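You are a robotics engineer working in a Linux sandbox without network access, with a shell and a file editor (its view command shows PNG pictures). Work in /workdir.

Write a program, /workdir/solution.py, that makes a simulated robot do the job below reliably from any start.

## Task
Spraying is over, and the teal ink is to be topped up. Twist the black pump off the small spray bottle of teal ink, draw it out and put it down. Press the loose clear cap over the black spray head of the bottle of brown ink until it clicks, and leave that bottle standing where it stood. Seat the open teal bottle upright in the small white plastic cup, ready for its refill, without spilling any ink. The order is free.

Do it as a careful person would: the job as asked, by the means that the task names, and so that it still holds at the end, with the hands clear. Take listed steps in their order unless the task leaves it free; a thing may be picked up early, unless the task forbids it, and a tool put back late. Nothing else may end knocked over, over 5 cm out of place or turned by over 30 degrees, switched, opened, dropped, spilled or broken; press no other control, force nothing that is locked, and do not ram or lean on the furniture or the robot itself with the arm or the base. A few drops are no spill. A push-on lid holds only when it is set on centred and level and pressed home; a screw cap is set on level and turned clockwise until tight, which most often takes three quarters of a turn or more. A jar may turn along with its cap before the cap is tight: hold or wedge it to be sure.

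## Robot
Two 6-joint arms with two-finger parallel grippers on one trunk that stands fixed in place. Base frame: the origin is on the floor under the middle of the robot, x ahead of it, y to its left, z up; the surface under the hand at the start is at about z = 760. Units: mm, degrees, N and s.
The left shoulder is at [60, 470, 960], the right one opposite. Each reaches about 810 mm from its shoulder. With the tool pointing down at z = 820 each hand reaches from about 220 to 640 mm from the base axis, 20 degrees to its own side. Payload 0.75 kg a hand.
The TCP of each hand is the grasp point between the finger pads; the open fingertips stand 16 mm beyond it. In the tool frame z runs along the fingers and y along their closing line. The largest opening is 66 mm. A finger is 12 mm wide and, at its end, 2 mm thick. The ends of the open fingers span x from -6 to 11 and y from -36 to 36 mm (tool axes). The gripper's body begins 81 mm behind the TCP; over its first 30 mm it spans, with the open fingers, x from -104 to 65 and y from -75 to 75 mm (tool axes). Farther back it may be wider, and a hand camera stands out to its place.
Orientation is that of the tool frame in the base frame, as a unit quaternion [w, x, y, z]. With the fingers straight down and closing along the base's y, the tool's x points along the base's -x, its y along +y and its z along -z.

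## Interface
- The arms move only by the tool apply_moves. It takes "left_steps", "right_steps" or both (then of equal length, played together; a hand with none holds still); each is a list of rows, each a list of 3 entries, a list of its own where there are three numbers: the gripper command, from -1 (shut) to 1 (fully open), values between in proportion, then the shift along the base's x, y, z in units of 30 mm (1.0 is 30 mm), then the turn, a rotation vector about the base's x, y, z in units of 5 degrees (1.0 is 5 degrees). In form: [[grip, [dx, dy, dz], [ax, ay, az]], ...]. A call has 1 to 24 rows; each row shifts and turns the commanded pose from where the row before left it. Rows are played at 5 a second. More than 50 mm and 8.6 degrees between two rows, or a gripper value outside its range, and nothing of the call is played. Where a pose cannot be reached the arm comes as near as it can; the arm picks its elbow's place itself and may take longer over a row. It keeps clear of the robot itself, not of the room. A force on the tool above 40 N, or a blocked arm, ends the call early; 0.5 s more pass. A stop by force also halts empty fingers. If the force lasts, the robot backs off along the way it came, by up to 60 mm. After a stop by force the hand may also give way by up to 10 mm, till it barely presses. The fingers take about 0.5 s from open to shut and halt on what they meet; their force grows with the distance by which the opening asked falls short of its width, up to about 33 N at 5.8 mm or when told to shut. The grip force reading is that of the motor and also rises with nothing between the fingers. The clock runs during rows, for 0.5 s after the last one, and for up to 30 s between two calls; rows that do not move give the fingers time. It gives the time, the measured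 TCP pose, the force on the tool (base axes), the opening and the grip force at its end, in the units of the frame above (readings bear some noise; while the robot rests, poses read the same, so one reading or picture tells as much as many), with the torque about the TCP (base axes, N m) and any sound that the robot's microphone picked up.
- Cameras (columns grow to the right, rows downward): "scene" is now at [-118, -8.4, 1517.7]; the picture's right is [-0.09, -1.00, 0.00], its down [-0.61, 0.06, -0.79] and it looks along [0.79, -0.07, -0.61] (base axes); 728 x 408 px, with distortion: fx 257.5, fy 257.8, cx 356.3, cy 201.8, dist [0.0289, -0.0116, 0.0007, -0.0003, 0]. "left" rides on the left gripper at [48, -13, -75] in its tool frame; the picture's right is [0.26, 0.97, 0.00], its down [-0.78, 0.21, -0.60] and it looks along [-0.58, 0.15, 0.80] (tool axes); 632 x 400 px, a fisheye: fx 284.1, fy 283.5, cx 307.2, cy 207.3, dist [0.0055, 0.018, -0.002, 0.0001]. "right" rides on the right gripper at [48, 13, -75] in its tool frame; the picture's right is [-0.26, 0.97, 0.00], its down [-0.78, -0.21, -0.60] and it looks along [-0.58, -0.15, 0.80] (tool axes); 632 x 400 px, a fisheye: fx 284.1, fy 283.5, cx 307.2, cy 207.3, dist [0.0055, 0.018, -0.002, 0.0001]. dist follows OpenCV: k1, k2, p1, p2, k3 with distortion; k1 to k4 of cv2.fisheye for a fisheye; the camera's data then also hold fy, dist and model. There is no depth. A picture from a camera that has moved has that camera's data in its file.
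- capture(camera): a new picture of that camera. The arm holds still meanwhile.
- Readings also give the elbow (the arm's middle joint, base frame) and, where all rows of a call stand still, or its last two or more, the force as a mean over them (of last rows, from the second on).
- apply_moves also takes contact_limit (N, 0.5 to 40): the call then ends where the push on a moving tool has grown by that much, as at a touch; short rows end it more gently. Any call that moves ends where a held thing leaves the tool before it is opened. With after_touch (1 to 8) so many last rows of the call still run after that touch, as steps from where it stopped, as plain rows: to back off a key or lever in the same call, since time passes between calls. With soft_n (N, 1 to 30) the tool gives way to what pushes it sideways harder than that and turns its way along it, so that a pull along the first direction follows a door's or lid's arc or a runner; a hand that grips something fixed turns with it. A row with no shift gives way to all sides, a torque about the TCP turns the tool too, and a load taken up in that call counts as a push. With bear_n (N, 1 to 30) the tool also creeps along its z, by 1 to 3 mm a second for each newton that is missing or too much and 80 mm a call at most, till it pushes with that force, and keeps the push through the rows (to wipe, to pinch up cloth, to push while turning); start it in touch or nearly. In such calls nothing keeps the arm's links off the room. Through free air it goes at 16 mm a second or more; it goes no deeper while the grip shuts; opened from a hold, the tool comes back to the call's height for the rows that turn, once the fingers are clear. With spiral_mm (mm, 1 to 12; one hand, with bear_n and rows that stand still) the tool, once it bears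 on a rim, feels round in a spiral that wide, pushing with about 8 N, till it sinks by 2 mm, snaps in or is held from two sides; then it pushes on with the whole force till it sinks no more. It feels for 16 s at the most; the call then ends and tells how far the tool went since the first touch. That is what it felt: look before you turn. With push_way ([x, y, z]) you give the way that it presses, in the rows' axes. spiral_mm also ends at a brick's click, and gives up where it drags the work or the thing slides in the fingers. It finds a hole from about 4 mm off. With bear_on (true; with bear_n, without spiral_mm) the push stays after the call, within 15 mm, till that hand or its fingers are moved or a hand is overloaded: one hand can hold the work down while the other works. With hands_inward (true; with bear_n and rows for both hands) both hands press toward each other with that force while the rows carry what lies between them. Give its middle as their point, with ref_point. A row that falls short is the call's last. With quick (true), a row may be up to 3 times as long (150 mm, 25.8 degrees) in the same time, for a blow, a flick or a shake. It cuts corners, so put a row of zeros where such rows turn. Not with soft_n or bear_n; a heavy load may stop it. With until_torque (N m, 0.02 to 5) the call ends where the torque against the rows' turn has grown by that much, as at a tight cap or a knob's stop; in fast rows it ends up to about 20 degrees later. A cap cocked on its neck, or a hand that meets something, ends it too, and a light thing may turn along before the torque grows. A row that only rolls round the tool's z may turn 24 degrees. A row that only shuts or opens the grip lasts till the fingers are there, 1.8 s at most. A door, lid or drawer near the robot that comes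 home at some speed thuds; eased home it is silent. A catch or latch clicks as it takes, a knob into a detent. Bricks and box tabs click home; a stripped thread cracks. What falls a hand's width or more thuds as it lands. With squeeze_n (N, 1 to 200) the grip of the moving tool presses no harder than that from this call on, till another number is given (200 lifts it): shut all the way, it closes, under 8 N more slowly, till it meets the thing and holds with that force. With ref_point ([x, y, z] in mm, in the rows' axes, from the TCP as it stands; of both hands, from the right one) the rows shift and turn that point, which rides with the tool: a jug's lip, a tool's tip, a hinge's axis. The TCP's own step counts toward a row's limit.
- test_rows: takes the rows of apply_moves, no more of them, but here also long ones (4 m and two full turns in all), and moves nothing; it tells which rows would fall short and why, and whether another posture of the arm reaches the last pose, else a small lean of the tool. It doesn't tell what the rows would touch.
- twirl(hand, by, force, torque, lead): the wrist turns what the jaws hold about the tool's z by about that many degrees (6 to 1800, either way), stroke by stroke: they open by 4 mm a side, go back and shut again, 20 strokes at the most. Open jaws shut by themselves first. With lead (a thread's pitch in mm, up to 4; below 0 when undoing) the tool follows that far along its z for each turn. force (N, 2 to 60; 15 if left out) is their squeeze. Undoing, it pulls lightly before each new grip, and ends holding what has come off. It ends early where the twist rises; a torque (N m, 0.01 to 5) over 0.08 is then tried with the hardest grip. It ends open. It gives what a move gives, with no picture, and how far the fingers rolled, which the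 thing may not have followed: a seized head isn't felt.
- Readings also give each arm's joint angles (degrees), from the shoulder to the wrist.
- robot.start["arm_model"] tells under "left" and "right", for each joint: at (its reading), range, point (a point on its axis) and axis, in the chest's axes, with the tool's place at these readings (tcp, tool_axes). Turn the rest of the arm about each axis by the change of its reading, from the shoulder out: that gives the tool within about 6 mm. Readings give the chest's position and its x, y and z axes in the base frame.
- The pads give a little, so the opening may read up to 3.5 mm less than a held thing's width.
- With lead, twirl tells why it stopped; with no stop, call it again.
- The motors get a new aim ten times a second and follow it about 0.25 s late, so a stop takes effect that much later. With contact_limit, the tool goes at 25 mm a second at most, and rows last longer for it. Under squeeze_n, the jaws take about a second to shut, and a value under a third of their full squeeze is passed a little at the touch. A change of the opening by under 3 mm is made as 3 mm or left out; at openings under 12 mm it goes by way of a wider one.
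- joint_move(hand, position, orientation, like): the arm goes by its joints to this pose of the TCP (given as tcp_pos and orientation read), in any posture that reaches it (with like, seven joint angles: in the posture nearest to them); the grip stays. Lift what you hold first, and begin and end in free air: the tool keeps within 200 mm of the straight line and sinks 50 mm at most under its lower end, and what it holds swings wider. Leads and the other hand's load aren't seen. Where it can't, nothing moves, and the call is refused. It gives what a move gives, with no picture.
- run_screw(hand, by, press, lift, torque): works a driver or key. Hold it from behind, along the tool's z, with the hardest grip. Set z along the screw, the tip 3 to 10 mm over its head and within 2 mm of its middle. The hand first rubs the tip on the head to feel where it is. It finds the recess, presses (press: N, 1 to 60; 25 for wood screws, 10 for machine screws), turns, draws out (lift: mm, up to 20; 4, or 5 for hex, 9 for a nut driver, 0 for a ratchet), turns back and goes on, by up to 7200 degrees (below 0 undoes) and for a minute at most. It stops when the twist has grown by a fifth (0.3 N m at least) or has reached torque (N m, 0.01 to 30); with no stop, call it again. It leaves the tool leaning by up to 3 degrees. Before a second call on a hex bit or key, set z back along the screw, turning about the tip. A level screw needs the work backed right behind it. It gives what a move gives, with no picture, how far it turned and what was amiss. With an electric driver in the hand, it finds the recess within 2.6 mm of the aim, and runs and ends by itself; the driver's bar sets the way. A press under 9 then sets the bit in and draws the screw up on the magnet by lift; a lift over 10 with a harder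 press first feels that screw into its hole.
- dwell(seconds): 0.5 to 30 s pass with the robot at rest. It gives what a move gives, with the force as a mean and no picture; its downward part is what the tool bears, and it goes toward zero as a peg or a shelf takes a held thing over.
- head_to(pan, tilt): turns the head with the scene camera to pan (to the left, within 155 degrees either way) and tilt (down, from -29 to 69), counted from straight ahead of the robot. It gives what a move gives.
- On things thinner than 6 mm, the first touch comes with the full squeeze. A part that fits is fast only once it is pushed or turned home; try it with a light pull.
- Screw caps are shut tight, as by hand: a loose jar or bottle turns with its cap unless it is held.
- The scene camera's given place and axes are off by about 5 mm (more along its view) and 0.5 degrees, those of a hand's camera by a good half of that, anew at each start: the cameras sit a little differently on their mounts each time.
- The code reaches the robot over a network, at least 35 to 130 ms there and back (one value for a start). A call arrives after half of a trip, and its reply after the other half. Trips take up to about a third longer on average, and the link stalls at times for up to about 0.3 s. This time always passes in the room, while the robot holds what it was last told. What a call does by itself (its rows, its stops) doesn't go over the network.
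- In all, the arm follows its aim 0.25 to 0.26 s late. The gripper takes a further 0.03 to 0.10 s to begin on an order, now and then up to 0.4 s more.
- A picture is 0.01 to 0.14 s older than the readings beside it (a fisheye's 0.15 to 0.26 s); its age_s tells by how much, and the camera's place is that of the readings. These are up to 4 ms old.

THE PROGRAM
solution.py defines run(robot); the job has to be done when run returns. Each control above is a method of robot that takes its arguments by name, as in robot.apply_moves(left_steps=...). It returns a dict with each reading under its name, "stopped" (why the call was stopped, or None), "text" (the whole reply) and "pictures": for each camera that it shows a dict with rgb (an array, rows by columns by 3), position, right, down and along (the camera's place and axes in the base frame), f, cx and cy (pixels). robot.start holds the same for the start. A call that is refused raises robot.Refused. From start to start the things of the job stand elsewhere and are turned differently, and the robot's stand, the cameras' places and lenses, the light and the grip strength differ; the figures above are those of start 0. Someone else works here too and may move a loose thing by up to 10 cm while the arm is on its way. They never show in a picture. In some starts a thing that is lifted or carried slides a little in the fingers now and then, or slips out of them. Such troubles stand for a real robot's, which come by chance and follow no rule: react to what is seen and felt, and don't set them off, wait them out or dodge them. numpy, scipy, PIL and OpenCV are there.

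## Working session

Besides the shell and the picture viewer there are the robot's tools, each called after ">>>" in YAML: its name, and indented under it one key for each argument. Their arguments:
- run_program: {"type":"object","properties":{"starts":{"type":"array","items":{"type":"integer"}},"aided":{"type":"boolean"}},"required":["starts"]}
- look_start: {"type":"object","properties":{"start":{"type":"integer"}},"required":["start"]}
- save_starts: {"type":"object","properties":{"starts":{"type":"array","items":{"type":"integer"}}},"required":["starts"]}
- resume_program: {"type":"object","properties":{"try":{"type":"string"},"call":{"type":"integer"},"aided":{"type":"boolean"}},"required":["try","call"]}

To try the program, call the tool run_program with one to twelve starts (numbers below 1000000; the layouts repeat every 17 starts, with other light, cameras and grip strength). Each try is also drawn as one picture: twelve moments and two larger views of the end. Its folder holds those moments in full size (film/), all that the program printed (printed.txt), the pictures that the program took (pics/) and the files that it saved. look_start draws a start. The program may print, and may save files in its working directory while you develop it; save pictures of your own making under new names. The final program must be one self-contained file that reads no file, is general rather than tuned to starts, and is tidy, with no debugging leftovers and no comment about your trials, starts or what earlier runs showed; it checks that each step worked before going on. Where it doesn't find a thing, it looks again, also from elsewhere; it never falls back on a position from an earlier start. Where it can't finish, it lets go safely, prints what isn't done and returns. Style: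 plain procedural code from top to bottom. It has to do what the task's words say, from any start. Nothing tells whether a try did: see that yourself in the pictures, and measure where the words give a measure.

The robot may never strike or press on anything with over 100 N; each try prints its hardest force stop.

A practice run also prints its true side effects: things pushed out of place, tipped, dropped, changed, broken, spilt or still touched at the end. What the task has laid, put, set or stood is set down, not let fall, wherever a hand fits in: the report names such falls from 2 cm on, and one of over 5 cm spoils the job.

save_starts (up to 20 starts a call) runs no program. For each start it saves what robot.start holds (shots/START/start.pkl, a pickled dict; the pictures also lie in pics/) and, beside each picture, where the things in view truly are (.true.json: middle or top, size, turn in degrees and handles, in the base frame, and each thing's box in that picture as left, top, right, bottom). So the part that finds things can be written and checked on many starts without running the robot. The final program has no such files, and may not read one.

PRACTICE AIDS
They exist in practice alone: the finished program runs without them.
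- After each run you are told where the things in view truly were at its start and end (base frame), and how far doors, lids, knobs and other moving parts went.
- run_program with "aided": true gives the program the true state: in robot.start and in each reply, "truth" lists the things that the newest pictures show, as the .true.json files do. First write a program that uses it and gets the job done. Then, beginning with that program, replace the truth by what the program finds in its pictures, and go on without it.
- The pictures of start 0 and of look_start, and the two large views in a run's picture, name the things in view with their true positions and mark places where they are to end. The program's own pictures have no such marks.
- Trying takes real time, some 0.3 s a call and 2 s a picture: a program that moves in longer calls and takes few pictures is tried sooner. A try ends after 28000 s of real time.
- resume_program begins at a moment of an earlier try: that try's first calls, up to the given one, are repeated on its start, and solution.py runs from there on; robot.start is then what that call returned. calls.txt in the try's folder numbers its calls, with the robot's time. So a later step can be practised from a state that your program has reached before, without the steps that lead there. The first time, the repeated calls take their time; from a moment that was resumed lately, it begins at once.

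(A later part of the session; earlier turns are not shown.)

```bash
cd /workdir; cat src/30_cam.py src/40_see.py
```

```text
# ---------------------------------------------------------------- cameras

def given_place(picture):
    axes = np.stack([picture["right"], picture["down"], picture["along"]], 1)
    return np.array(picture["position"], float), square_up(axes)


def snap(camera):
    """A picture with the arm at rest, and all that is needed to tell where it was taken."""
    picture = call("capture", camera=camera)["pictures"][camera]
    view = {"camera": camera, "picture": picture, "rgb": np.asarray(picture["rgb"]).astype(np.float32)}
    view["grey"] = view["rgb"].mean(2)
    if camera != "scene":
        view["q"], view["opening"] = angles(camera), opening(camera)
    return view


def look(camera):
    if camera != "scene":
        call("dwell", seconds=0.6)
    view = snap(camera)
    view["place"] = camera_place(view, state["offset"], state["camera_fix"])
    return view


def mounted(place, axes, fix):
    return place + axes @ fix[:3], axes @ turn(fix[3:])


def camera_place(view, offsets, fixes):
    """True position and axes of a view's camera under a calibration."""
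    camera = view["camera"]
    if camera == "scene":
        return mounted(*given_place(view["picture"]), fixes[camera])
    position, axes, _ = forward(camera, view["q"] + offsets[camera])
    place, view_axes = mounted(*state["mount"][camera], fixes[camera])
    return position + axes @ place, axes @ view_axes


def project(view, points, place=None):
    """Pixels (column, row) of points in the base frame."""
    position, axes = place or view["place"]
    picture = view["picture"]
    x, y, z = np.moveaxis((points - position) @ axes, -1, 0)
    k = picture["dist"]
    if picture["model"] == "fisheye":
        radius = np.hypot(x, y) + 1e-9
        theta = np.arctan2(radius, z)
        t = theta ** 2
        scale = theta * (1 + t * (k[0] + t * (k[1] + t * (k[2] + t * k[3])))) / radius
        u, v = x * scale, y * scale
    else:
        a, b = x / np.maximum(z, 1e-3), y / np.maximum(z, 1e-3)
        t = np.minimum(a * a + b * b, 3.5)
        scale = 1 + t * (k[0] + t * (k[1] + t * k[4]))
        u = a * scale + 2 * k[2] * a * b + k[3] * (t + 2 * a * a)
        v = b * scale + k[2] * (t + 2 * b * b) + 2 * k[3] * a * b
    return np.stack([picture["f"] * u + picture["cx"] - 0.5, picture["fy"] * v + picture["cy"] - 0.5], -1)


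def sample(image, pixels):
    """Interpolated image values at pixels of any shape; 0 outside the image."""
    flat = np.clip(pixels, -9, 9999).reshape(-1, 2).astype(np.float32)
    count = len(flat)
    flat = np.resize(flat, (-(-count // 1024), 1024, 2))
    values = cv2.remap(image, flat, None, cv2.INTER_LINEAR)
    return values.reshape((-1,) + image.shape[2:])[:count].reshape(pixels.shape[:-1] + image.shape[2:])


def table_grid(centre, half, step, height=TABLE):
    ticks = np.arange(-half, half + step / 2, step)
    x, y = np.meshgrid(centre[0] + ticks, centre[1] + ticks, indexing="ij")
    return np.stack([x, y, np.full_like(x, height)], -1)


# ---------------------------------------------------------------- calibration

PRINT_HEIGHT = TABLE + 2.0
# Postures for the survey: bearing from the work's, then the other joints.
SURVEY = [(0, -2, 88, 0, 85, 0), (14, 22, 66, -25, 80, 45), (-14, 24, 64, 25, 85, -45), (0, 27, 73, 0, 50, 0),
          (12, 5, 104, -35, 50, 50), (-12, 8, 100, 35, 50, -50), (0, 30, 42, 0, 105, 0), (0, 14, 92, 0, 78, 0),
          (15, -8, 104, 0, 106, 0), (-15, -4, 112, 0, 92, 0)]


def table_features(view, centre):
    """Features of the picture as laid flat on the table: their rays, places and descriptors."""
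    step = 1.3
    grid = table_grid(centre, 520, step, PRINT_HEIGHT)
    pixels = project(view, grid)
    position, axes = view["place"]
    dark = cv2.morphologyEx((view["grey"] < 0.42 * np.percentile(view["grey"], 75)).astype(np.uint8),
                            cv2.MORPH_OPEN, np.ones((9, 9)))
    clear = 1.0 - cv2.dilate(dark, np.ones((7, 7))).astype(np.float32)
    mask = (sample(clear, pixels) > 0.99) & (unit(grid - position)[..., 2] < -0.27)
    flat = sample(view["grey"], pixels).astype(np.uint8)
    keys, descriptors = cv2.SIFT_create(900, contrastThreshold=0.03).detectAndCompute(flat, mask.astype(np.uint8))
    places = grid[0, 0] + step * np.array([(key.pt[1] - 0.25, key.pt[0] - 0.25, 0) for key in keys]).reshape(-1, 3)
    return unit((places - position) @ axes), places[:, :2], descriptors


def table_matches(views, centre, gate):
    """Rows of (first view, second view, ray in the first, ray in the second) for shared features."""
    features = [table_features(view, centre) for view in views]
    found = []
    for i, j in itertools.combinations(range(len(views)), 2):
        (rays_a, places_a, words_a), (rays_b, places_b, words_b) = features[i], features[j]
        if min(len(rays_a), len(rays_b)) < 10:
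            continue
        pairs = np.array([(m.queryIdx, m.trainIdx) for m, n in cv2.BFMatcher().knnMatch(words_a, words_b, k=2)
                          if m.distance < 0.8 * n.distance], int).reshape(-1, 2)
        pairs = pairs[np.linalg.norm(places_a[pairs[:, 0]] - places_b[pairs[:, 1]], axis=1) < gate]
        if len(pairs) < 9:
            continue
        fitted, fits = cv2.findHomography(places_a[pairs[:, 0]], places_b[pairs[:, 1]], cv2.RANSAC, 2.5)
        if fitted is None or fits.sum() < 9:
            continue
        pairs = pairs[fits.ravel() > 0]
        found += [np.r_[i, j, rays_a[a], rays_b[b]] for a, b in pairs[::len(pairs) // 30 + 1]]
    return np.array(found).reshape(-1, 8)


def fingertip_pixels(views):
    """Where the two open fingertips show, from views of one hand with changing backgrounds."""
    grey = np.percentile([view["grey"] for view in views], 60, axis=0).astype(np.float32)
    tips = []
    for side in (-1, 1):
        tip = FINGERTIP * [1, side, 1]
        near, behind = project(views[0], np.array([tip, tip + [-2, 3 * side, -10]]), state["mount"][views[0]["camera"]])
        way = unit(near - behind)
        ticks = np.arange(-26, 26, 0.2)
        pixels = near + np.stack(np.meshgrid(ticks, ticks), -1)
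        patch = sample(grey, pixels)
        finger = patch < (0.6 * np.percentile(patch, 4) + 0.4 * np.percentile(patch, 70))
        labels = cv2.connectedComponents(finger.astype(np.uint8))[1]
        points = pixels[labels == np.bincount(labels[finger]).argmax()]
        tips.append(points[np.argmax(points @ way)])
    return np.array(tips)


def calibrate(views, centre):
    """Fit the joint offsets and camera mounts so that all views agree on the table's print."""
    cameras = HANDS + ("scene",)
    own = {hand: [view for view in views if view["camera"] == hand] for hand in HANDS}
    tips = {hand: fingertip_pixels(own[hand]) for hand in HANDS}
    spread = np.r_[[1.0, 0.7, 0.7, 2.5, 2.5, 2.5] * 2, [2, 2, 2, 0.3, 0.3, 0.3] * 2, [4, 4, 6, 0.5, 0.5, 0.5]]

    def unpack(x):
        parts = x.reshape(5, 6)
        return dict(zip(HANDS, parts[:2])), dict(zip(cameras, parts[2:]))

    def residuals(x, matches):
        offsets, fixes = unpack(x)
        positions, axes = map(np.array, zip(*(camera_place(view, offsets, fixes) for view in views)))
        first, second = matches[:, :2].astype(int).T
        errors = []
        for i, j, a, b in ((first, second, matches[:, 2:5], matches[:, 5:]),
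                           (second, first, matches[:, 5:], matches[:, 2:5])):
            ray = np.einsum("nij,nj->ni", axes[i], a)
            point = positions[i] + ray * ((PRINT_HEIGHT - positions[i, 2]) / ray[:, 2])[:, None]
            errors.append(280 * (unit(np.einsum("nji,nj->ni", axes[j], point - positions[j])) - b))
        errors = np.hstack(errors)
        errors = 0.2 * errors / (1 + (errors ** 2).sum(1, keepdims=True) / 2) ** 0.3
        tip_errors = [project(own[hand][0], FINGERTIP * [[1, -1, 1], [1, 1, 1]],
                              mounted(*state["mount"][hand], fixes[hand])) - tips[hand] for hand in HANDS]
        return np.r_[errors.ravel(), TIPW * np.ravel(tip_errors), x / spread]

    x = np.zeros(30)
    for gate in (130, 12):
        matches = table_matches(views, centre, gate)
        fit = least_squares(residuals, x, args=(matches,), x_scale=spread, max_nfev=30)
        x = fit.x
        state["offset"], state["camera_fix"] = unpack(x)
        for view in views:
            view["place"] = camera_place(view, state["offset"], state["camera_fix"])
    counts = {name: sum(views[int(i)]["camera"] == name for i in matches[:, :2].ravel()) for name in cameras}
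    DEBUG2("calibration", counts, np.round(x.reshape(5, 6), 2), "median", np.median(np.abs(fit.fun[:-38])) / .2, "tips", np.round(fit.fun[-38:-30] / TIPW, 1), np.round([tips[h] for h in HANDS], 1).tolist())
    if min(counts[hand] for hand in HANDS) < 200:
        raise Failure("the cameras see too little of the table's print")


def park(hand, away=25.0):
    """Draw the hand up and aside, out of the way of the other arm and the cameras."""
    travel(hand, np.array([state["work_bearing"][hand] - away, -22, 100, 0, 90, 0]))


def work_centre():
    """The middle of the work: the stretch of table before the printed mat."""
    start_pan = state["reply"]["head pan, tilt"][0]
    for pan in (0, 40, -40, 80, -80):
        call("head_to", pan=start_pan + pan, tilt=45)
        view = look("scene")
        grid = table_grid((500, 0), 1200, 10)
        red, green, blue = np.moveaxis(sample(view["rgb"] / np.median(view["rgb"], (0, 1)), project(view, grid)), -1, 0)
        mat = (np.minimum(green, blue) > 1.2 * red + 0.05) & ((grid - view["place"][0]) @ view["place"][1][:, 2] > 300)
        count, labels = cv2.connectedComponents(cv2.dilate(mat.astype(np.uint8), np.ones((7, 7))))
        if count > 1 and np.bincount(labels[mat]).max() > 350:
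            middle = grid[mat & (labels == np.bincount(labels[mat]).argmax())].mean(0)
            return middle - 270 * unit(middle * [1, 1, 0]), middle
    raise Failure("the work mat is not in sight")


def survey(centre):
    """Pictures of the work from many postures of both arms."""
    state["work_bearing"] = {hand: -SIDE[hand] * bearing(hand, centre) for hand in HANDS}
    for hand in HANDS:
        park(hand)
    offset = centre - given_place(state["robot"].start["pictures"]["scene"])[0]
    call("head_to", pan=float(np.degrees(np.arctan2(offset[1], offset[0]))), tilt=48)
    views = [look("scene")]
    for hand in HANDS:
        for posture in SURVEY:
            travel(hand, np.array(posture, float) + [state["work_bearing"][hand], 0, 0, 0, 0, 0])
            views.append(look(hand))
        park(hand)
    return views


# ---------------------------------------------------------------- seeing the things

def wall(low, high, radius, shade, top_radius=None, count=6):
    """Edge samples on both outlines of a round wall: height, radius, azimuth, kind, shade."""
    return [(z, r, side, 0, shade) for side in (-90, 90)
            for z, r in zip(np.linspace(low, high, count), np.linspace(radius, top_radius or radius, count))]


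def arc(height, radius, first, last, shade, count=9):
    """Edge samples on a ring, with the azimuth counted from the camera's side."""
    return [(height, radius, azimuth, 1, shade) for azimuth in np.linspace(first, last, count)]


# Shade is 1 where the wall's inside or what is above a ring is the darker, -1 the reverse, 0 unknown.
BODY = arc(47.6, 15.2, -65, 65, 1) + arc(50, 15, -65, 65, -1) + arc(14.4, 15.2, -65, 65, -1) + wall(14, 48, 15.1, 0)
COLLAR = wall(66.5, 79.5, 13.6, 1, count=8) + arc(65.3, 13.4, -70, 70, 1, 11)
HEAD = wall(94, 103, 7, 1) + arc(104.5, 6.4, 110, 250, -1)
LABEL_FROM_ABOVE = arc(14.4, 15.2, -50, 50, -1, 7) + arc(47.6, 15.2, -50, 50, 1, 7)
PUMP_FROM_ABOVE = (arc(65.3, 13.4, -50, 50, 1, 11) + arc(81, 12, -50, 50, -1, 11)
                   + arc(104.5, 6.8, 100, 260, -1, 11) + arc(111.5, 10.9, 130, 230, 0, 7))
SHAPES = {name: np.array(samples) for name, samples in {
    "brown": BODY + COLLAR + HEAD + wall(82, 87, 10.1, 1, count=3),
    "teal": BODY + COLLAR + HEAD + wall(84, 110, 11.3, 0, count=4) + arc(111.5, 10.7, 110, 250, 0, 6),
    "body": BODY + arc(11, 15, -65, 65, 0),
    "cap": wall(2, 29, 11.4, 0, count=12) + arc(0, 11.1, -75, 75, 0, 10) + arc(30.6, 11.1, 0, 345, 0, 24),
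    "cup": wall(6, 52, 23.9, 0, 31.3, 8) + arc(55.8, 31.1, 0, 348, 0, 30) + arc(0.5, 23.2, -60, 60, 0, 6),
    "held cap": arc(0, 11.4, -65, 65, 0, 18) + arc(0, 10.6, 130, 230, 0, 6) + arc(31, 11.2, -50, 50, 0, 8)
    + arc(31, 11.3, 115, 245, 0, 18),
    "held teal": LABEL_FROM_ABOVE + PUMP_FROM_ABOVE,
    "held pump": PUMP_FROM_ABOVE,
}.items()}
# Scores that a thing has to reach in a search from afar, and in one close picture.
SURE = {"brown": 0.35, "teal": 0.35, "body": 0.35, "cap": 0.55, "cup": 0.5}
SURE_CLOSE = {"brown": 0.6, "teal": 0.6, "body": 0.55, "cap": 0.85, "cup": 0.9}
INK = {"brown": 1, "teal": -1, "body": -1}


def view_mask(view):
    """1 where the picture shows the room, 0 where it shows the hand's own fingers or nothing."""
    if "mask" in view:
        return view["mask"]
    rows, columns = view["grey"].shape
    mask = np.zeros((rows, columns), np.uint8)
    mask[2:-2, 2:-2] = 1
    if view["camera"] != "scene":
        y, x = np.mgrid[:rows, :columns]
        mask[np.hypot(x - view["picture"]["cx"], y - view["picture"]["cy"]) > 305] = 0
        mount = mounted(*state["mount"][view["camera"]], state["camera_fix"][view["camera"]])
        for side in (-1, 1):
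            pixels = project(view, finger_outline(view["opening"], side), mount)
            cv2.fillConvexPoly(mask, cv2.convexHull(np.round(pixels).astype(np.int32)), 0)
    view["mask"] = cv2.erode(mask, np.ones((3, 3))).astype(np.float32)
    return view["mask"]


def slopes(view, blur):
    """Gradients of the logarithmic picture: along columns and rows for each colour, and the mask."""
    if ("slopes", blur) not in view:
        image = np.log(cv2.GaussianBlur(view["rgb"], (0, 0), blur) + 20)
        gradients = [cv2.Sobel(image, -1, dx, 1 - dx, ksize=1, scale=1.25 * blur) for dx in (1, 0)]
        view["slopes", blur] = [gradient * view_mask(view)[..., None] for gradient in gradients]
    return view["slopes", blur]


def edge_points(shape, feet, axes, eye):
    """Places and directions of a shape's edge samples, for many feet and axes, as seen from the eye."""
    height, radius, azimuth, ring, _ = shape.T
    away = eye - feet
    level = away - (away * axes).sum(-1, keepdims=True) * axes
    distance = np.linalg.norm(level, axis=-1, keepdims=True)
    front = unit(level)[:, None]
    across = np.cross(axes, unit(level))[:, None]
    grazing = np.sign(azimuth) * np.arccos(np.minimum(radius / distance, 1))
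    angle = np.where(ring > 0, np.radians(azimuth), grazing)[..., None]
    outward = np.cos(angle) * front + np.sin(angle) * across
    points = feet[:, None] + height[:, None] * axes[:, None] + radius[:, None] * outward
    darker = np.where(ring[:, None] > 0, axes[:, None], -outward)
    along = np.where(ring[:, None] > 0, np.cos(angle) * across - np.sin(angle) * front, axes[:, None])
    return points, along, darker


def edge_score(view, shape, feet, axes, blur):
    """How well the picture's edges fit the shape at each of these poses, and how much of it is in view."""
    points, along, darker = edge_points(shape, feet, np.broadcast_to(axes, feet.shape), view["place"][0])
    pixels = project(view, points)
    tangent = unit(project(view, points + 0.5 * along) - pixels)
    normal = tangent[..., ::-1] * [1, -1]
    normal *= np.sign(((project(view, points + 0.5 * darker) - pixels) * normal).sum(-1, keepdims=True))
    dx, dy = (sample(gradient, pixels) for gradient in slopes(view, blur))
    over = dx * normal[..., :1] + dy * normal[..., 1:]
    beside = dx * tangent[..., :1] + dy * tangent[..., 1:]
    size = np.linalg.norm(over, axis=-1)
    fit = np.where(shape[:, 4] == 0, size, -shape[:, 4] * over.sum(-1) / np.sqrt(3))
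    softness = np.where(shape[:, 4] == 0, 0.04, 0.15)
    score = np.arcsinh(fit / softness) - np.arcsinh(np.linalg.norm(beside, axis=-1) / softness)
    return score.mean(-1), sample(view_mask(view), pixels).mean(-1)


def fit_shape(views, shape, foot, axis=UP, shifts=np.eye(3)[:2] * 4, leans=()):
    """Search round a pose, along the given shifts of the foot and leans of the axis, for the best fit."""
    random = np.random.default_rng(0)
    ways = np.array([np.r_[way, 0, 0, 0] for way in shifts] + [np.r_[way] for way in leans])
    best, spread = np.zeros(len(ways)), np.eye(len(ways))
    for blur in (2.0, 2.0, 1.0, 1.0, 1.0, 1.0):
        tries = best + random.normal(size=(150 * len(ways), len(ways))) @ spread
        tries[0] = best
        poses = np.r_[foot, axis] + tries @ ways
        score = np.mean([edge_score(view, shape, poses[:, :3], unit(poses[:, 3:]), blur)[0] for view in views], 0)
        elite = tries[np.argsort(0.02 * (tries ** 2).sum(1) - score)[:12]]
        best = elite[0]
        spread = np.linalg.cholesky((elite - best).T @ (elite - best) / 8 + 0.04 * spread.T @ spread).T
    found = np.r_[foot, axis] + best @ ways
    return found[:3], unit(found[3:]), score.max()


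def mean_score(views, shape, feet, blur):
    """The edge score of standing places over the views that show them; near views count for more."""
    total, weights = np.zeros(len(feet)), np.zeros(len(feet))
    for view in views:
        near = 1 / (1 + (np.linalg.norm(feet - view["place"][0], axis=1) / 380) ** 4)
        seen = (sample(view_mask(view), project(view, feet + shape[:, 0].mean() * UP)) > 0.5) & (near > 0.08)
        if seen.any():
            score, shown = edge_score(view, shape, feet[seen], UP, blur)
            total[seen] += near[seen] * score
            weights[seen] += near[seen] * shown
    return total / (weights + 0.1 * len(views) ** 0.8)


def ink_tint(views, foot):
    """Above 0 where the ink and the label's rings are brown, below 0 where they are teal."""
    tints = []
    for view in views:
        points = edge_points(np.array(arc(6, 15, -40, 40, 0) + arc(48.8, 15.1, -40, 40, 0)), foot[None], UP[None],
                             view["place"][0])[0][0]
        pixels = project(view, points)
        colours = sample(view["rgb"] / np.median(view["rgb"][::4, ::4], (0, 1)), pixels)
        tints += [(red - green) / (red + green + 0.1) for red, green, _ in colours[sample(view_mask(view), pixels) > 0.99]]
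    return np.mean(tints) if tints else 0.0


def search(name, views, centre, half):
    """Where a thing stands within a square of the table, or None."""
    shape = SHAPES[name]
    step = 4.0 if half > 200 else 2.5
    grid = table_grid(centre, half, step)
    reach = np.min([np.linalg.norm((grid - SHOULDER[hand])[..., :2], axis=-1) for hand in HANDS], 0)
    inside = (reach < 790) & (grid[..., 0] > PLATFORM_FRONT)
    for other, foot in state["things"].items():
        if other != name and other in SHAPES:
            inside &= np.linalg.norm(grid - foot, axis=-1) > 20
    scores = np.full(inside.shape, -1.0, np.float32)
    scores[inside] = mean_score(views, shape[::len(shape) // 14], grid[inside], 1.5)
    peaks = inside & (scores >= cv2.dilate(scores, np.ones((5, 5))))
    places = grid[peaks][np.argsort(-scores[peaks])[:40], None] + table_grid((0, 0), 0.75 * step, step / 4, 0).reshape(-1, 3)
    scores = mean_score(views, shape, places.reshape(-1, 3), 1.0).reshape(len(places), -1)
    for best in np.argsort(-scores.max(1)):
        foot, score = places[best, scores[best].argmax()], scores[best].max()
        DEBUG2("search", name, foot, score, ink_tint(views, foot) if name in INK else "", "next", np.sort(scores.max(1))[::-1][:4])
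        if score < SURE[name]:
            break
        if name not in INK or INK[name] * ink_tint(views, foot) > 0:
            return foot
    return None
```

```bash
cd /workdir; cat src/45_bare.py src/50_plan.py src/55_moves.py src/60_take.py
```

```text
def hidden(view, points, name):
    """Which points of the table a standing thing hides from a view."""
    (radius, height), foot, eye = BULK[name], state["things"][name], view["place"][0]
    ray = (points - eye)[..., :2]
    part = np.clip(ray @ (foot - eye)[:2] / (ray ** 2).sum(-1), 1 - height / (eye[2] - TABLE), 1)
    return np.linalg.norm(eye[:2] + part[..., None] * ray - foot[:2], axis=-1) < radius + 8


def map_table(views, centre):
    """For a grid on the table, the distance to the nearest edge, print or thing that is not of the job."""
    step = 3.0
    grid = table_grid(centre, 480, step)
    nearest = np.min([np.linalg.norm(grid - foot, axis=-1) - BULK[name][0] for name, foot in state["things"].items()], 0)
    odd, seen = np.zeros(nearest.shape), np.zeros(nearest.shape)
    for view in views:
        pixels = project(view, grid)
        shown = (sample(view_mask(view), pixels) > 0.99) & (unit(grid - view["place"][0])[..., 2] < -0.4)
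        shown &= ~np.any([hidden(view, grid, name) for name in state["things"]], 0)
        if (shown & (nearest < 70)).sum() < 300:
            continue
        colour = np.log(sample(cv2.GaussianBlur(view["rgb"], (0, 0), 1.2), pixels) + 15)
        slope = np.linalg.norm(np.gradient(colour.mean(2)), axis=0)
        colour -= np.median(colour[shown & (nearest < 70)], 0)
        odd += shown & ((np.ptp(colour, axis=2) > 0.13) | (np.abs(colour.mean(2)) > 0.5) | (slope > 0.03))
        seen += shown
    taken = ((seen < 2) | (odd >= 0.5 * seen)) & (nearest > 25) | (grid[..., 0] < PLATFORM_FRONT)
    labels = cv2.connectedComponents(taken.astype(np.uint8))[1]
    taken &= np.bincount(labels.ravel())[labels] * step ** 2 > 250
    labels = cv2.connectedComponents((~taken).astype(np.uint8), connectivity=4)[1]
    bare = np.pad(labels == np.bincount(labels[nearest < 25]).argmax(), 1)
    state["table"] = grid, step * cv2.distanceTransform(bare.astype(np.uint8), cv2.DIST_L2, 5)[1:-1, 1:-1]


def free_spots(room):
    """Points of the bare table with this much room round them, each with the room that it has."""
    spots, rooms = (values[::7, ::7] for values in state["table"])
    for name, foot in state["things"].items():
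        rooms = np.minimum(rooms, np.linalg.norm(spots - foot, axis=-1) - BULK[name][0])
    return list(zip(spots[rooms >= room], rooms[rooms >= room]))
# ---------------------------------------------------------------- postures

def finger_outline(width, side):
    """Points on one finger in the tool frame, with the fingers this far apart."""
    return np.array([(x, side * (width / 2 + thickness), 16 - back) for back in range(0, 97, 16)
                     for x in (-6 - 0.12 * back, 9 + 0.1 * back) for thickness in (0, 2.5 + 0.4 * back)])


def hand_outline(width):
    """Points on the whole gripper in its tool frame."""
    points = list(finger_outline(width, -1)) + list(finger_outline(width, 1))
    points += itertools.product((-22, 22), (-75, -50, -25, 0, 25, 50, 75), (-81, -111))
    points += itertools.product((-111, -87, -63, -40), (-22, 0, 22), (-95, -134))
    points += itertools.product((44, 65), (-30, 0, 30), (-68, -100))
    points += itertools.product((-35, 35), (-35, 35), (-150, -200))
    return np.array(points, float)


def clearance(points, skip=()):
    """Least distance of these points from the platform and the standing things."""
    gaps = [np.maximum(points[:, 0] - PLATFORM_FRONT, points[:, 2] - PLATFORM_TOP)]
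    for name, foot in state["things"].items():
        if name not in skip:
            radius, height = BULK[name]
            gaps.append(np.maximum(np.linalg.norm((points - foot)[:, :2], axis=1) - radius,
                                   points[:, 2] - foot[2] - height))
    return np.min(gaps)


def posture(hand, position, axes):
    """Motor angles for a pose and their cost, which grows near full stretch and a straight wrist."""
    wrist = position - WRIST_TO_TCP * axes[:, 2]
    stretch = np.linalg.norm(wrist - SHOULDER[hand])
    if not 170 < stretch < 592:
        return None, np.inf
    q = np.array([-SIDE[hand] * bearing(hand, wrist), 15, 90, 0, 70, 0])
    for _ in range(12):
        now, now_axes, jacobian = forward(hand, q + state["offset"][hand])
        arm = jacobian[:3, :3] + np.cross(WRIST_TO_TCP * now_axes[:, 2], jacobian[3:, :3].T).T
        q[:3] += np.clip(np.degrees(np.linalg.solve(arm, wrist - now + WRIST_TO_TCP * now_axes[:, 2])), -20, 20)
    q[3:] = -state["offset"][hand][3:] + [0, 90, 0]
    _, bent_axes, jacobian = forward(hand, q + state["offset"][hand])
    forearm, down = jacobian[3:, 3], bent_axes[:, 2]
    q[3] += np.degrees(np.arctan2(np.cross(forearm, down) @ axes[:, 2], down @ axes[:, 2]))
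    q[4] += angle_between(jacobian[:3, 4] * -1, axes[:, 2]) - 90
    _, now_axes, jacobian = forward(hand, q + state["offset"][hand])
    q[5] += turn_between(now_axes, axes) @ jacobian[3:, 5]
    q = inverse(hand, position, axes, q)
    limits = state["model"][hand]["range"]
    if q is None or np.any(q < limits[:, 0] + 6) or np.any(q > limits[:, 1] - 6):
        return None, np.inf
    return q, max(0, stretch - 535, 260 - stretch) ** 2 / 120 + max(0, 22 - q[4]) ** 2 / 6 + max(0, abs(q[3]) - 60) / 4


def approach_cost(hand, position, axes, width, skip, rise):
    """Cost of coming straight down on a point with these tool axes."""
    points = position + hand_outline(width) @ axes.T
    gap = clearance(points, skip)
    if gap < 4 or points[:, 2].min() < TABLE + 1:
        return np.inf
    ways = (np.zeros(3), rise * UP, -60 * axes[:, 2])
    return max(0, 25 - gap) ** 2 / 8 + max(posture(hand, position + way, axes)[1] for way in ways)


def plan(hand, stops, width, skip, tilts):
    """The cheapest (cost, tilt, swing) that serves all stops, each given as (position, rise above it)."""
    best = (1e3, 0, 0)
    for tilt in tilts:
        for swing in (0, 20, -20, 40, -40, 60, -60, 90, -90):
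            cost = 0.6 * abs(tilt) + abs(swing) / 15
            for position, rise in stops:
                if cost < best[0]:
                    axes = tool_axes(bearing(hand, position) + swing, tilt)
                    cost += approach_cost(hand, position, axes, width, skip, rise)
            best = min(best, (cost, tilt, swing))
    return best


# ---------------------------------------------------------------- moving among the things

def high_point(hand, position, axes):
    """A pose that the arm can take well above this one, drawn in toward the shoulder if need be."""
    inward = unit((SHOULDER[hand] - position) * [1, 1, 0])
    height = max(position[2], TABLE + (220 if hand in state["held"] else 195))
    options = []
    for way in range(0, 200, 20):
        point = np.r_[(position + way * inward)[:2], height]
        q, cost = posture(hand, point, axes)
        options.append((cost + way / 8, way, point, q))
    cost, _, point, q = min(options)
    if q is None:
        raise Failure("the %s hand cannot get above %s" % (hand, np.round(position)))
    return point, q


def rise(hand):
    position, axes = pose(hand)
    if position[2] < TABLE + 190:
        point = high_point(hand, position, axes)[0]
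        if position[2] < TABLE + 130 and np.linalg.norm((point - position)[:2]) > 10:
            move(hand, np.r_[position[:2], TABLE + 140], axes, step=30)
        move(hand, point, axes, step=30)


def reach_over(hand, position, axes):
    """Bring the hand over the things and down to a pose."""
    rise(hand)
    point, q = high_point(hand, position, axes)
    travel(hand, q)
    if position[2] < TABLE + 130 and np.linalg.norm((point - position)[:2]) > 10:
        move(hand, np.r_[position[:2], TABLE + 140], axes, step=30)
    move(hand, position, axes, step=30)


def clear_away(hand):
    rise(hand)
    park(hand)


def heading(hand, point, swing):
    """The level direction in which a hand faces at a point."""
    yaw = np.radians(bearing(hand, point) + swing)
    return np.array([np.cos(yaw), np.sin(yaw), 0.0])


def stance(hand, point, grip):
    """Tool axes at a point for a grip, which is a tilt and a swing."""
    return tool_axes(bearing(hand, point) + grip[1], grip[0])


def facing(hand):
    return unit(np.cross(pose(hand)[1][:, 1], UP))


# ---------------------------------------------------------------- finding the things again

def look_over(hand, centre):
    """Pictures of the table round a point, from five places above it, with the hand leaning as it does."""
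    rise(hand)
    way = heading(hand, centre, 0)
    axes = turn(np.degrees(np.cross(facing(hand), way))) @ pose(hand)[1]
    views = []
    for ahead, aside in ((-20, 0), (-80, 70), (-80, -70), (20, -70), (20, 70)):
        point = centre + ahead * way + aside * np.cross(UP, way) - 190 * axes[:, 2]
        move(hand, high_point(hand, point, axes)[0], axes, step=25)
        views.append(look(hand))
    return views


def seek(hand, name, around):
    """Search for a thing round a point, and then farther off."""
    for shift in ((0, 0, 0), (0, 170, 0), (0, -170, 0), (-120, 0, 0), (120, 0, 0)):
        centre = around * [1, 1, 0] + TABLE * UP + shift
        if 280 < np.linalg.norm((centre - SHOULDER[hand])[:2]) < 800:
            foot = search(name, look_over(hand, centre), centre, 160)
            if foot is not None:
                DEBUG("found again", name, foot); TT(name)
                state["things"][name] = foot
                return
    raise Failure("the %s is nowhere to be seen" % name)


def locate(hand, name):
    """Measure a standing thing from where the hand is, and return the view. If it has gone, seek it."""
    last = state["things"][name]
    view = look(hand)
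    foot, _, score = fit_shape([view], SHAPES[name], last)
    DEBUG2("locate", name, foot, foot - last, round(score, 2)); TT(name)
    if score < SURE_CLOSE[name] * (0.7 if np.linalg.norm(foot - last) < 3 else 1.0):
        seek(hand, name, last)
        raise Failure("the %s was not where it had been seen" % name)
    state["things"][name] = foot
    return view


# ---------------------------------------------------------------- taking and putting

def holds(hand):
    """The name of what a hand holds, or None."""
    if hand in state["held"] and opening(hand) < 14:
        held = state["held"].pop(hand)
        print("The %s has slipped out of the %s hand." % (held["name"], hand))
        state["things"][held["name"]] = pose(hand)[0] * [1, 1, 0] + TABLE * UP
    return state["held"][hand]["name"] if hand in state["held"] else None


def held_place(hand):
    """Foot and axis of what a hand holds."""
    position, axes = pose(hand)
    return position + axes @ state["held"][hand]["foot"], unit(axes @ state["held"][hand]["axis"])


def holding_pose(hand, foot, way, axis=UP):
    """The tool's pose that gives the held thing this foot and axis, with the hand facing this way."""
    held = state["held"][hand]
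    own = unit(held["axis"])
    side = unit(np.cross(axis, way))
    axes = np.column_stack([np.cross(side, axis), side, axis]) @ np.array([np.cross([0, 1, 0], own), [0, 1, 0], own])
    return foot - axes @ held["foot"], axes


def carry(hand, foot, way=None, axis=UP, step=15.0, within=None):
    move(hand, *holding_pose(hand, foot, facing(hand) if way is None else way, axis), step, within)


def look_at_held(hand, view=None):
    """Measure how the held thing has slid or turned between the fingers. Returns how far it has sunk."""
    view = view or look(hand)
    name = holds(hand)
    if name is None:
        raise Failure("the %s hand is empty" % hand)
    shape = SHAPES.get("held " + name, SHAPES["body"])
    if name != "body":
        view = {key: view[key] for key in ("picture", "rgb", "place")} | {"mask": np.ones_like(view["grey"])}
    held, (position, axes), (foot, axis) = state["held"][hand], pose(hand), held_place(hand)
    slides = np.arange(-18 if name == "cap" else -30, 2.1, 0.5)
    scores = edge_score(view, shape, foot + np.outer(slides, axis), axis, 1.5)[0]
    slide = slides[np.argmax(scores + 0.25 * (np.abs(slides) <= 2))]
    found, found_axis = foot + (slide if abs(slide) > 2 else 0) * axis, axis
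    score = scores.max()
    if name != "cap":
        across = np.cross(axes[:, 1], axis)
        pivot = np.radians(1.0) * np.r_[np.cross(axes[:, 1], found - position), across]
        *fit, score = fit_shape([view], shape, found, axis, [1.5 * axis, 0.7 * across], [pivot])
        if score > 0.8:
            found, found_axis = fit
    DEBUG2("held", name, "slid %.1f across %.1f turned %.1f" % ((found - foot) @ axis, (found - foot) @ np.cross(axes[:, 1], axis), angle_between(axis, found_axis)), round(score, 2), slide, found, opening(hand)); TT(name)
    held.update(foot=axes.T @ (found - position), axis=axes.T @ found_axis, sunk=held["sunk"] + (foot - found) @ axis)
    return held["sunk"]


def clamp(hand, name, foot, squeeze=25, axis=UP):
    """Shut the fingers on a thing and note how it lies in them."""
    reached = set_grip(hand, 0, squeeze)
    show(hand)
    if abs(reached - WIDTH[name]) > 4:
        set_grip(hand, GRASP_OPENING)
        raise Failure("the %s hand has shut to %.0f mm, not on the %s" % (hand, reached, name))
    position, axes = pose(hand)
    state["held"][hand] = {"name": name, "foot": axes.T @ (foot - position) * [1, 0, 1],
                           "axis": axes.T @ axis * [1, 0, 1], "sunk": 0.0}
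    state["things"].pop(name, None)


def let_go(hand, width):
    relax(hand)
    state["held"].pop(hand, None)
    set_grip(hand, width)


def withdraw(hand, top):
    """Go straight up till the fingertips are above this height."""
    position, axes = pose(hand)
    move(hand, np.r_[position[:2], max(position[2], top + 24)], axes, step=10)


def hover(hand, grasp, axes):
    """Bring the open hand to where its camera shows the place of a grasp well."""
    point = grasp - (60 + angle_between(axes[:, 2], -UP)) * axes[:, 2]
    set_grip(hand, GRASP_OPENING)
    reach_over(hand, np.r_[point[:2], max(point[2], TABLE + 140)], axes)


def take(hand, name, grip):
    """Grasp a standing thing from above."""
    things, above = state["things"], GRASP[name] * UP
    axes = stance(hand, things[name], grip)
    if np.linalg.norm(things[name] + above - pose(hand)[0]) > 35:
        hover(hand, things[name] + above, axes)
    locate(hand, name)
    move(hand, things[name] + above, axes, step=10, within=1.0)
    locate(hand, name)
    if np.linalg.norm(things[name] + above - pose(hand)[0]) > 1.5:
        move(hand, things[name] + above, axes, within=0.8)
    clamp(hand, name, things[name])


def put_down(hand, foot, width):
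    """Stand the held thing on what is under it at this place, and open to a width."""
    way = facing(hand)
    if np.linalg.norm(held_place(hand)[0] - foot) > 14:
        carry(hand, foot + 8 * UP, way, step=10, within=1.0)
    follow(hand, line(hand, *holding_pose(hand, foot - 2.5 * UP, way), 3), force=1.5)
    show(hand)
    name = holds(hand)
    let_go(hand, width)
    if name:
        state["things"][name] = foot


def pick_up(hand, name, grip):
    """Take a standing thing and lift it a little; if it slips, set it down and take it afresh."""
    for _ in range(4):
        take(hand, name, grip)
        foot = held_place(hand)[0]
        carry(hand, foot + 12 * UP, step=6)
        if look_at_held(hand) < 7:
            return
        print("The %s has slid in the fingers; taking it afresh." % name)
        put_down(hand, foot, GRASP_OPENING)
    raise Failure("the %s keeps slipping" % name)


def carry_over(hand, foot, way):
    """Carry the held thing upright over the other things, till it hangs above this place."""
    start = held_place(hand)[0]
    height = max(start[2], foot[2], TABLE + 25)
    if clearance(np.linspace(np.r_[start[:2], height], np.r_[foot[:2], height], 20)) < 35:
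        height = max(height, TABLE + 135)
    if start[2] < height - 2:
        carry(hand, np.r_[start[:2], height])
        look_at_held(hand)
    carry(hand, np.r_[foot[:2], height], way)
    look_at_held(hand)


def stand_on(hand, spot, way):
    """Stand the held thing on a spot of the table and check that it stands."""
    name = holds(hand)
    carry_over(hand, spot, way)
    put_down(hand, spot, GRASP_OPENING)
    withdraw(hand, TABLE + BULK[name][1])
    locate(hand, name)


def stand_aside(hand):
    """Stand the held thing on a free spot near by."""
    foot = held_place(hand)[0]
    spots = sorted((np.linalg.norm(spot - foot) / 10 + max(0, 70 - room), tuple(spot)) for spot, room in free_spots(30))
    for _, spot in spots:
        spot = np.array(spot)
        way = heading(hand, spot, 0)
        if approach_cost(hand, *holding_pose(hand, spot, way), GRASP_OPENING, (), 130) < 25:
            return stand_on(hand, spot, way)
    raise Failure("there is no free spot for the %s" % holds(hand))


def free_hands():
    """Get both hands empty and out of the way."""
    leave_meeting()
    for hand in sorted(HANDS, key=lambda hand: pose(hand)[0][2]):
        if holds(hand):
            stand_aside(hand)
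        if pose(hand)[0][2] < TABLE + 190:
            set_grip(hand, max(opening(hand), 36))
        clear_away(hand)
```

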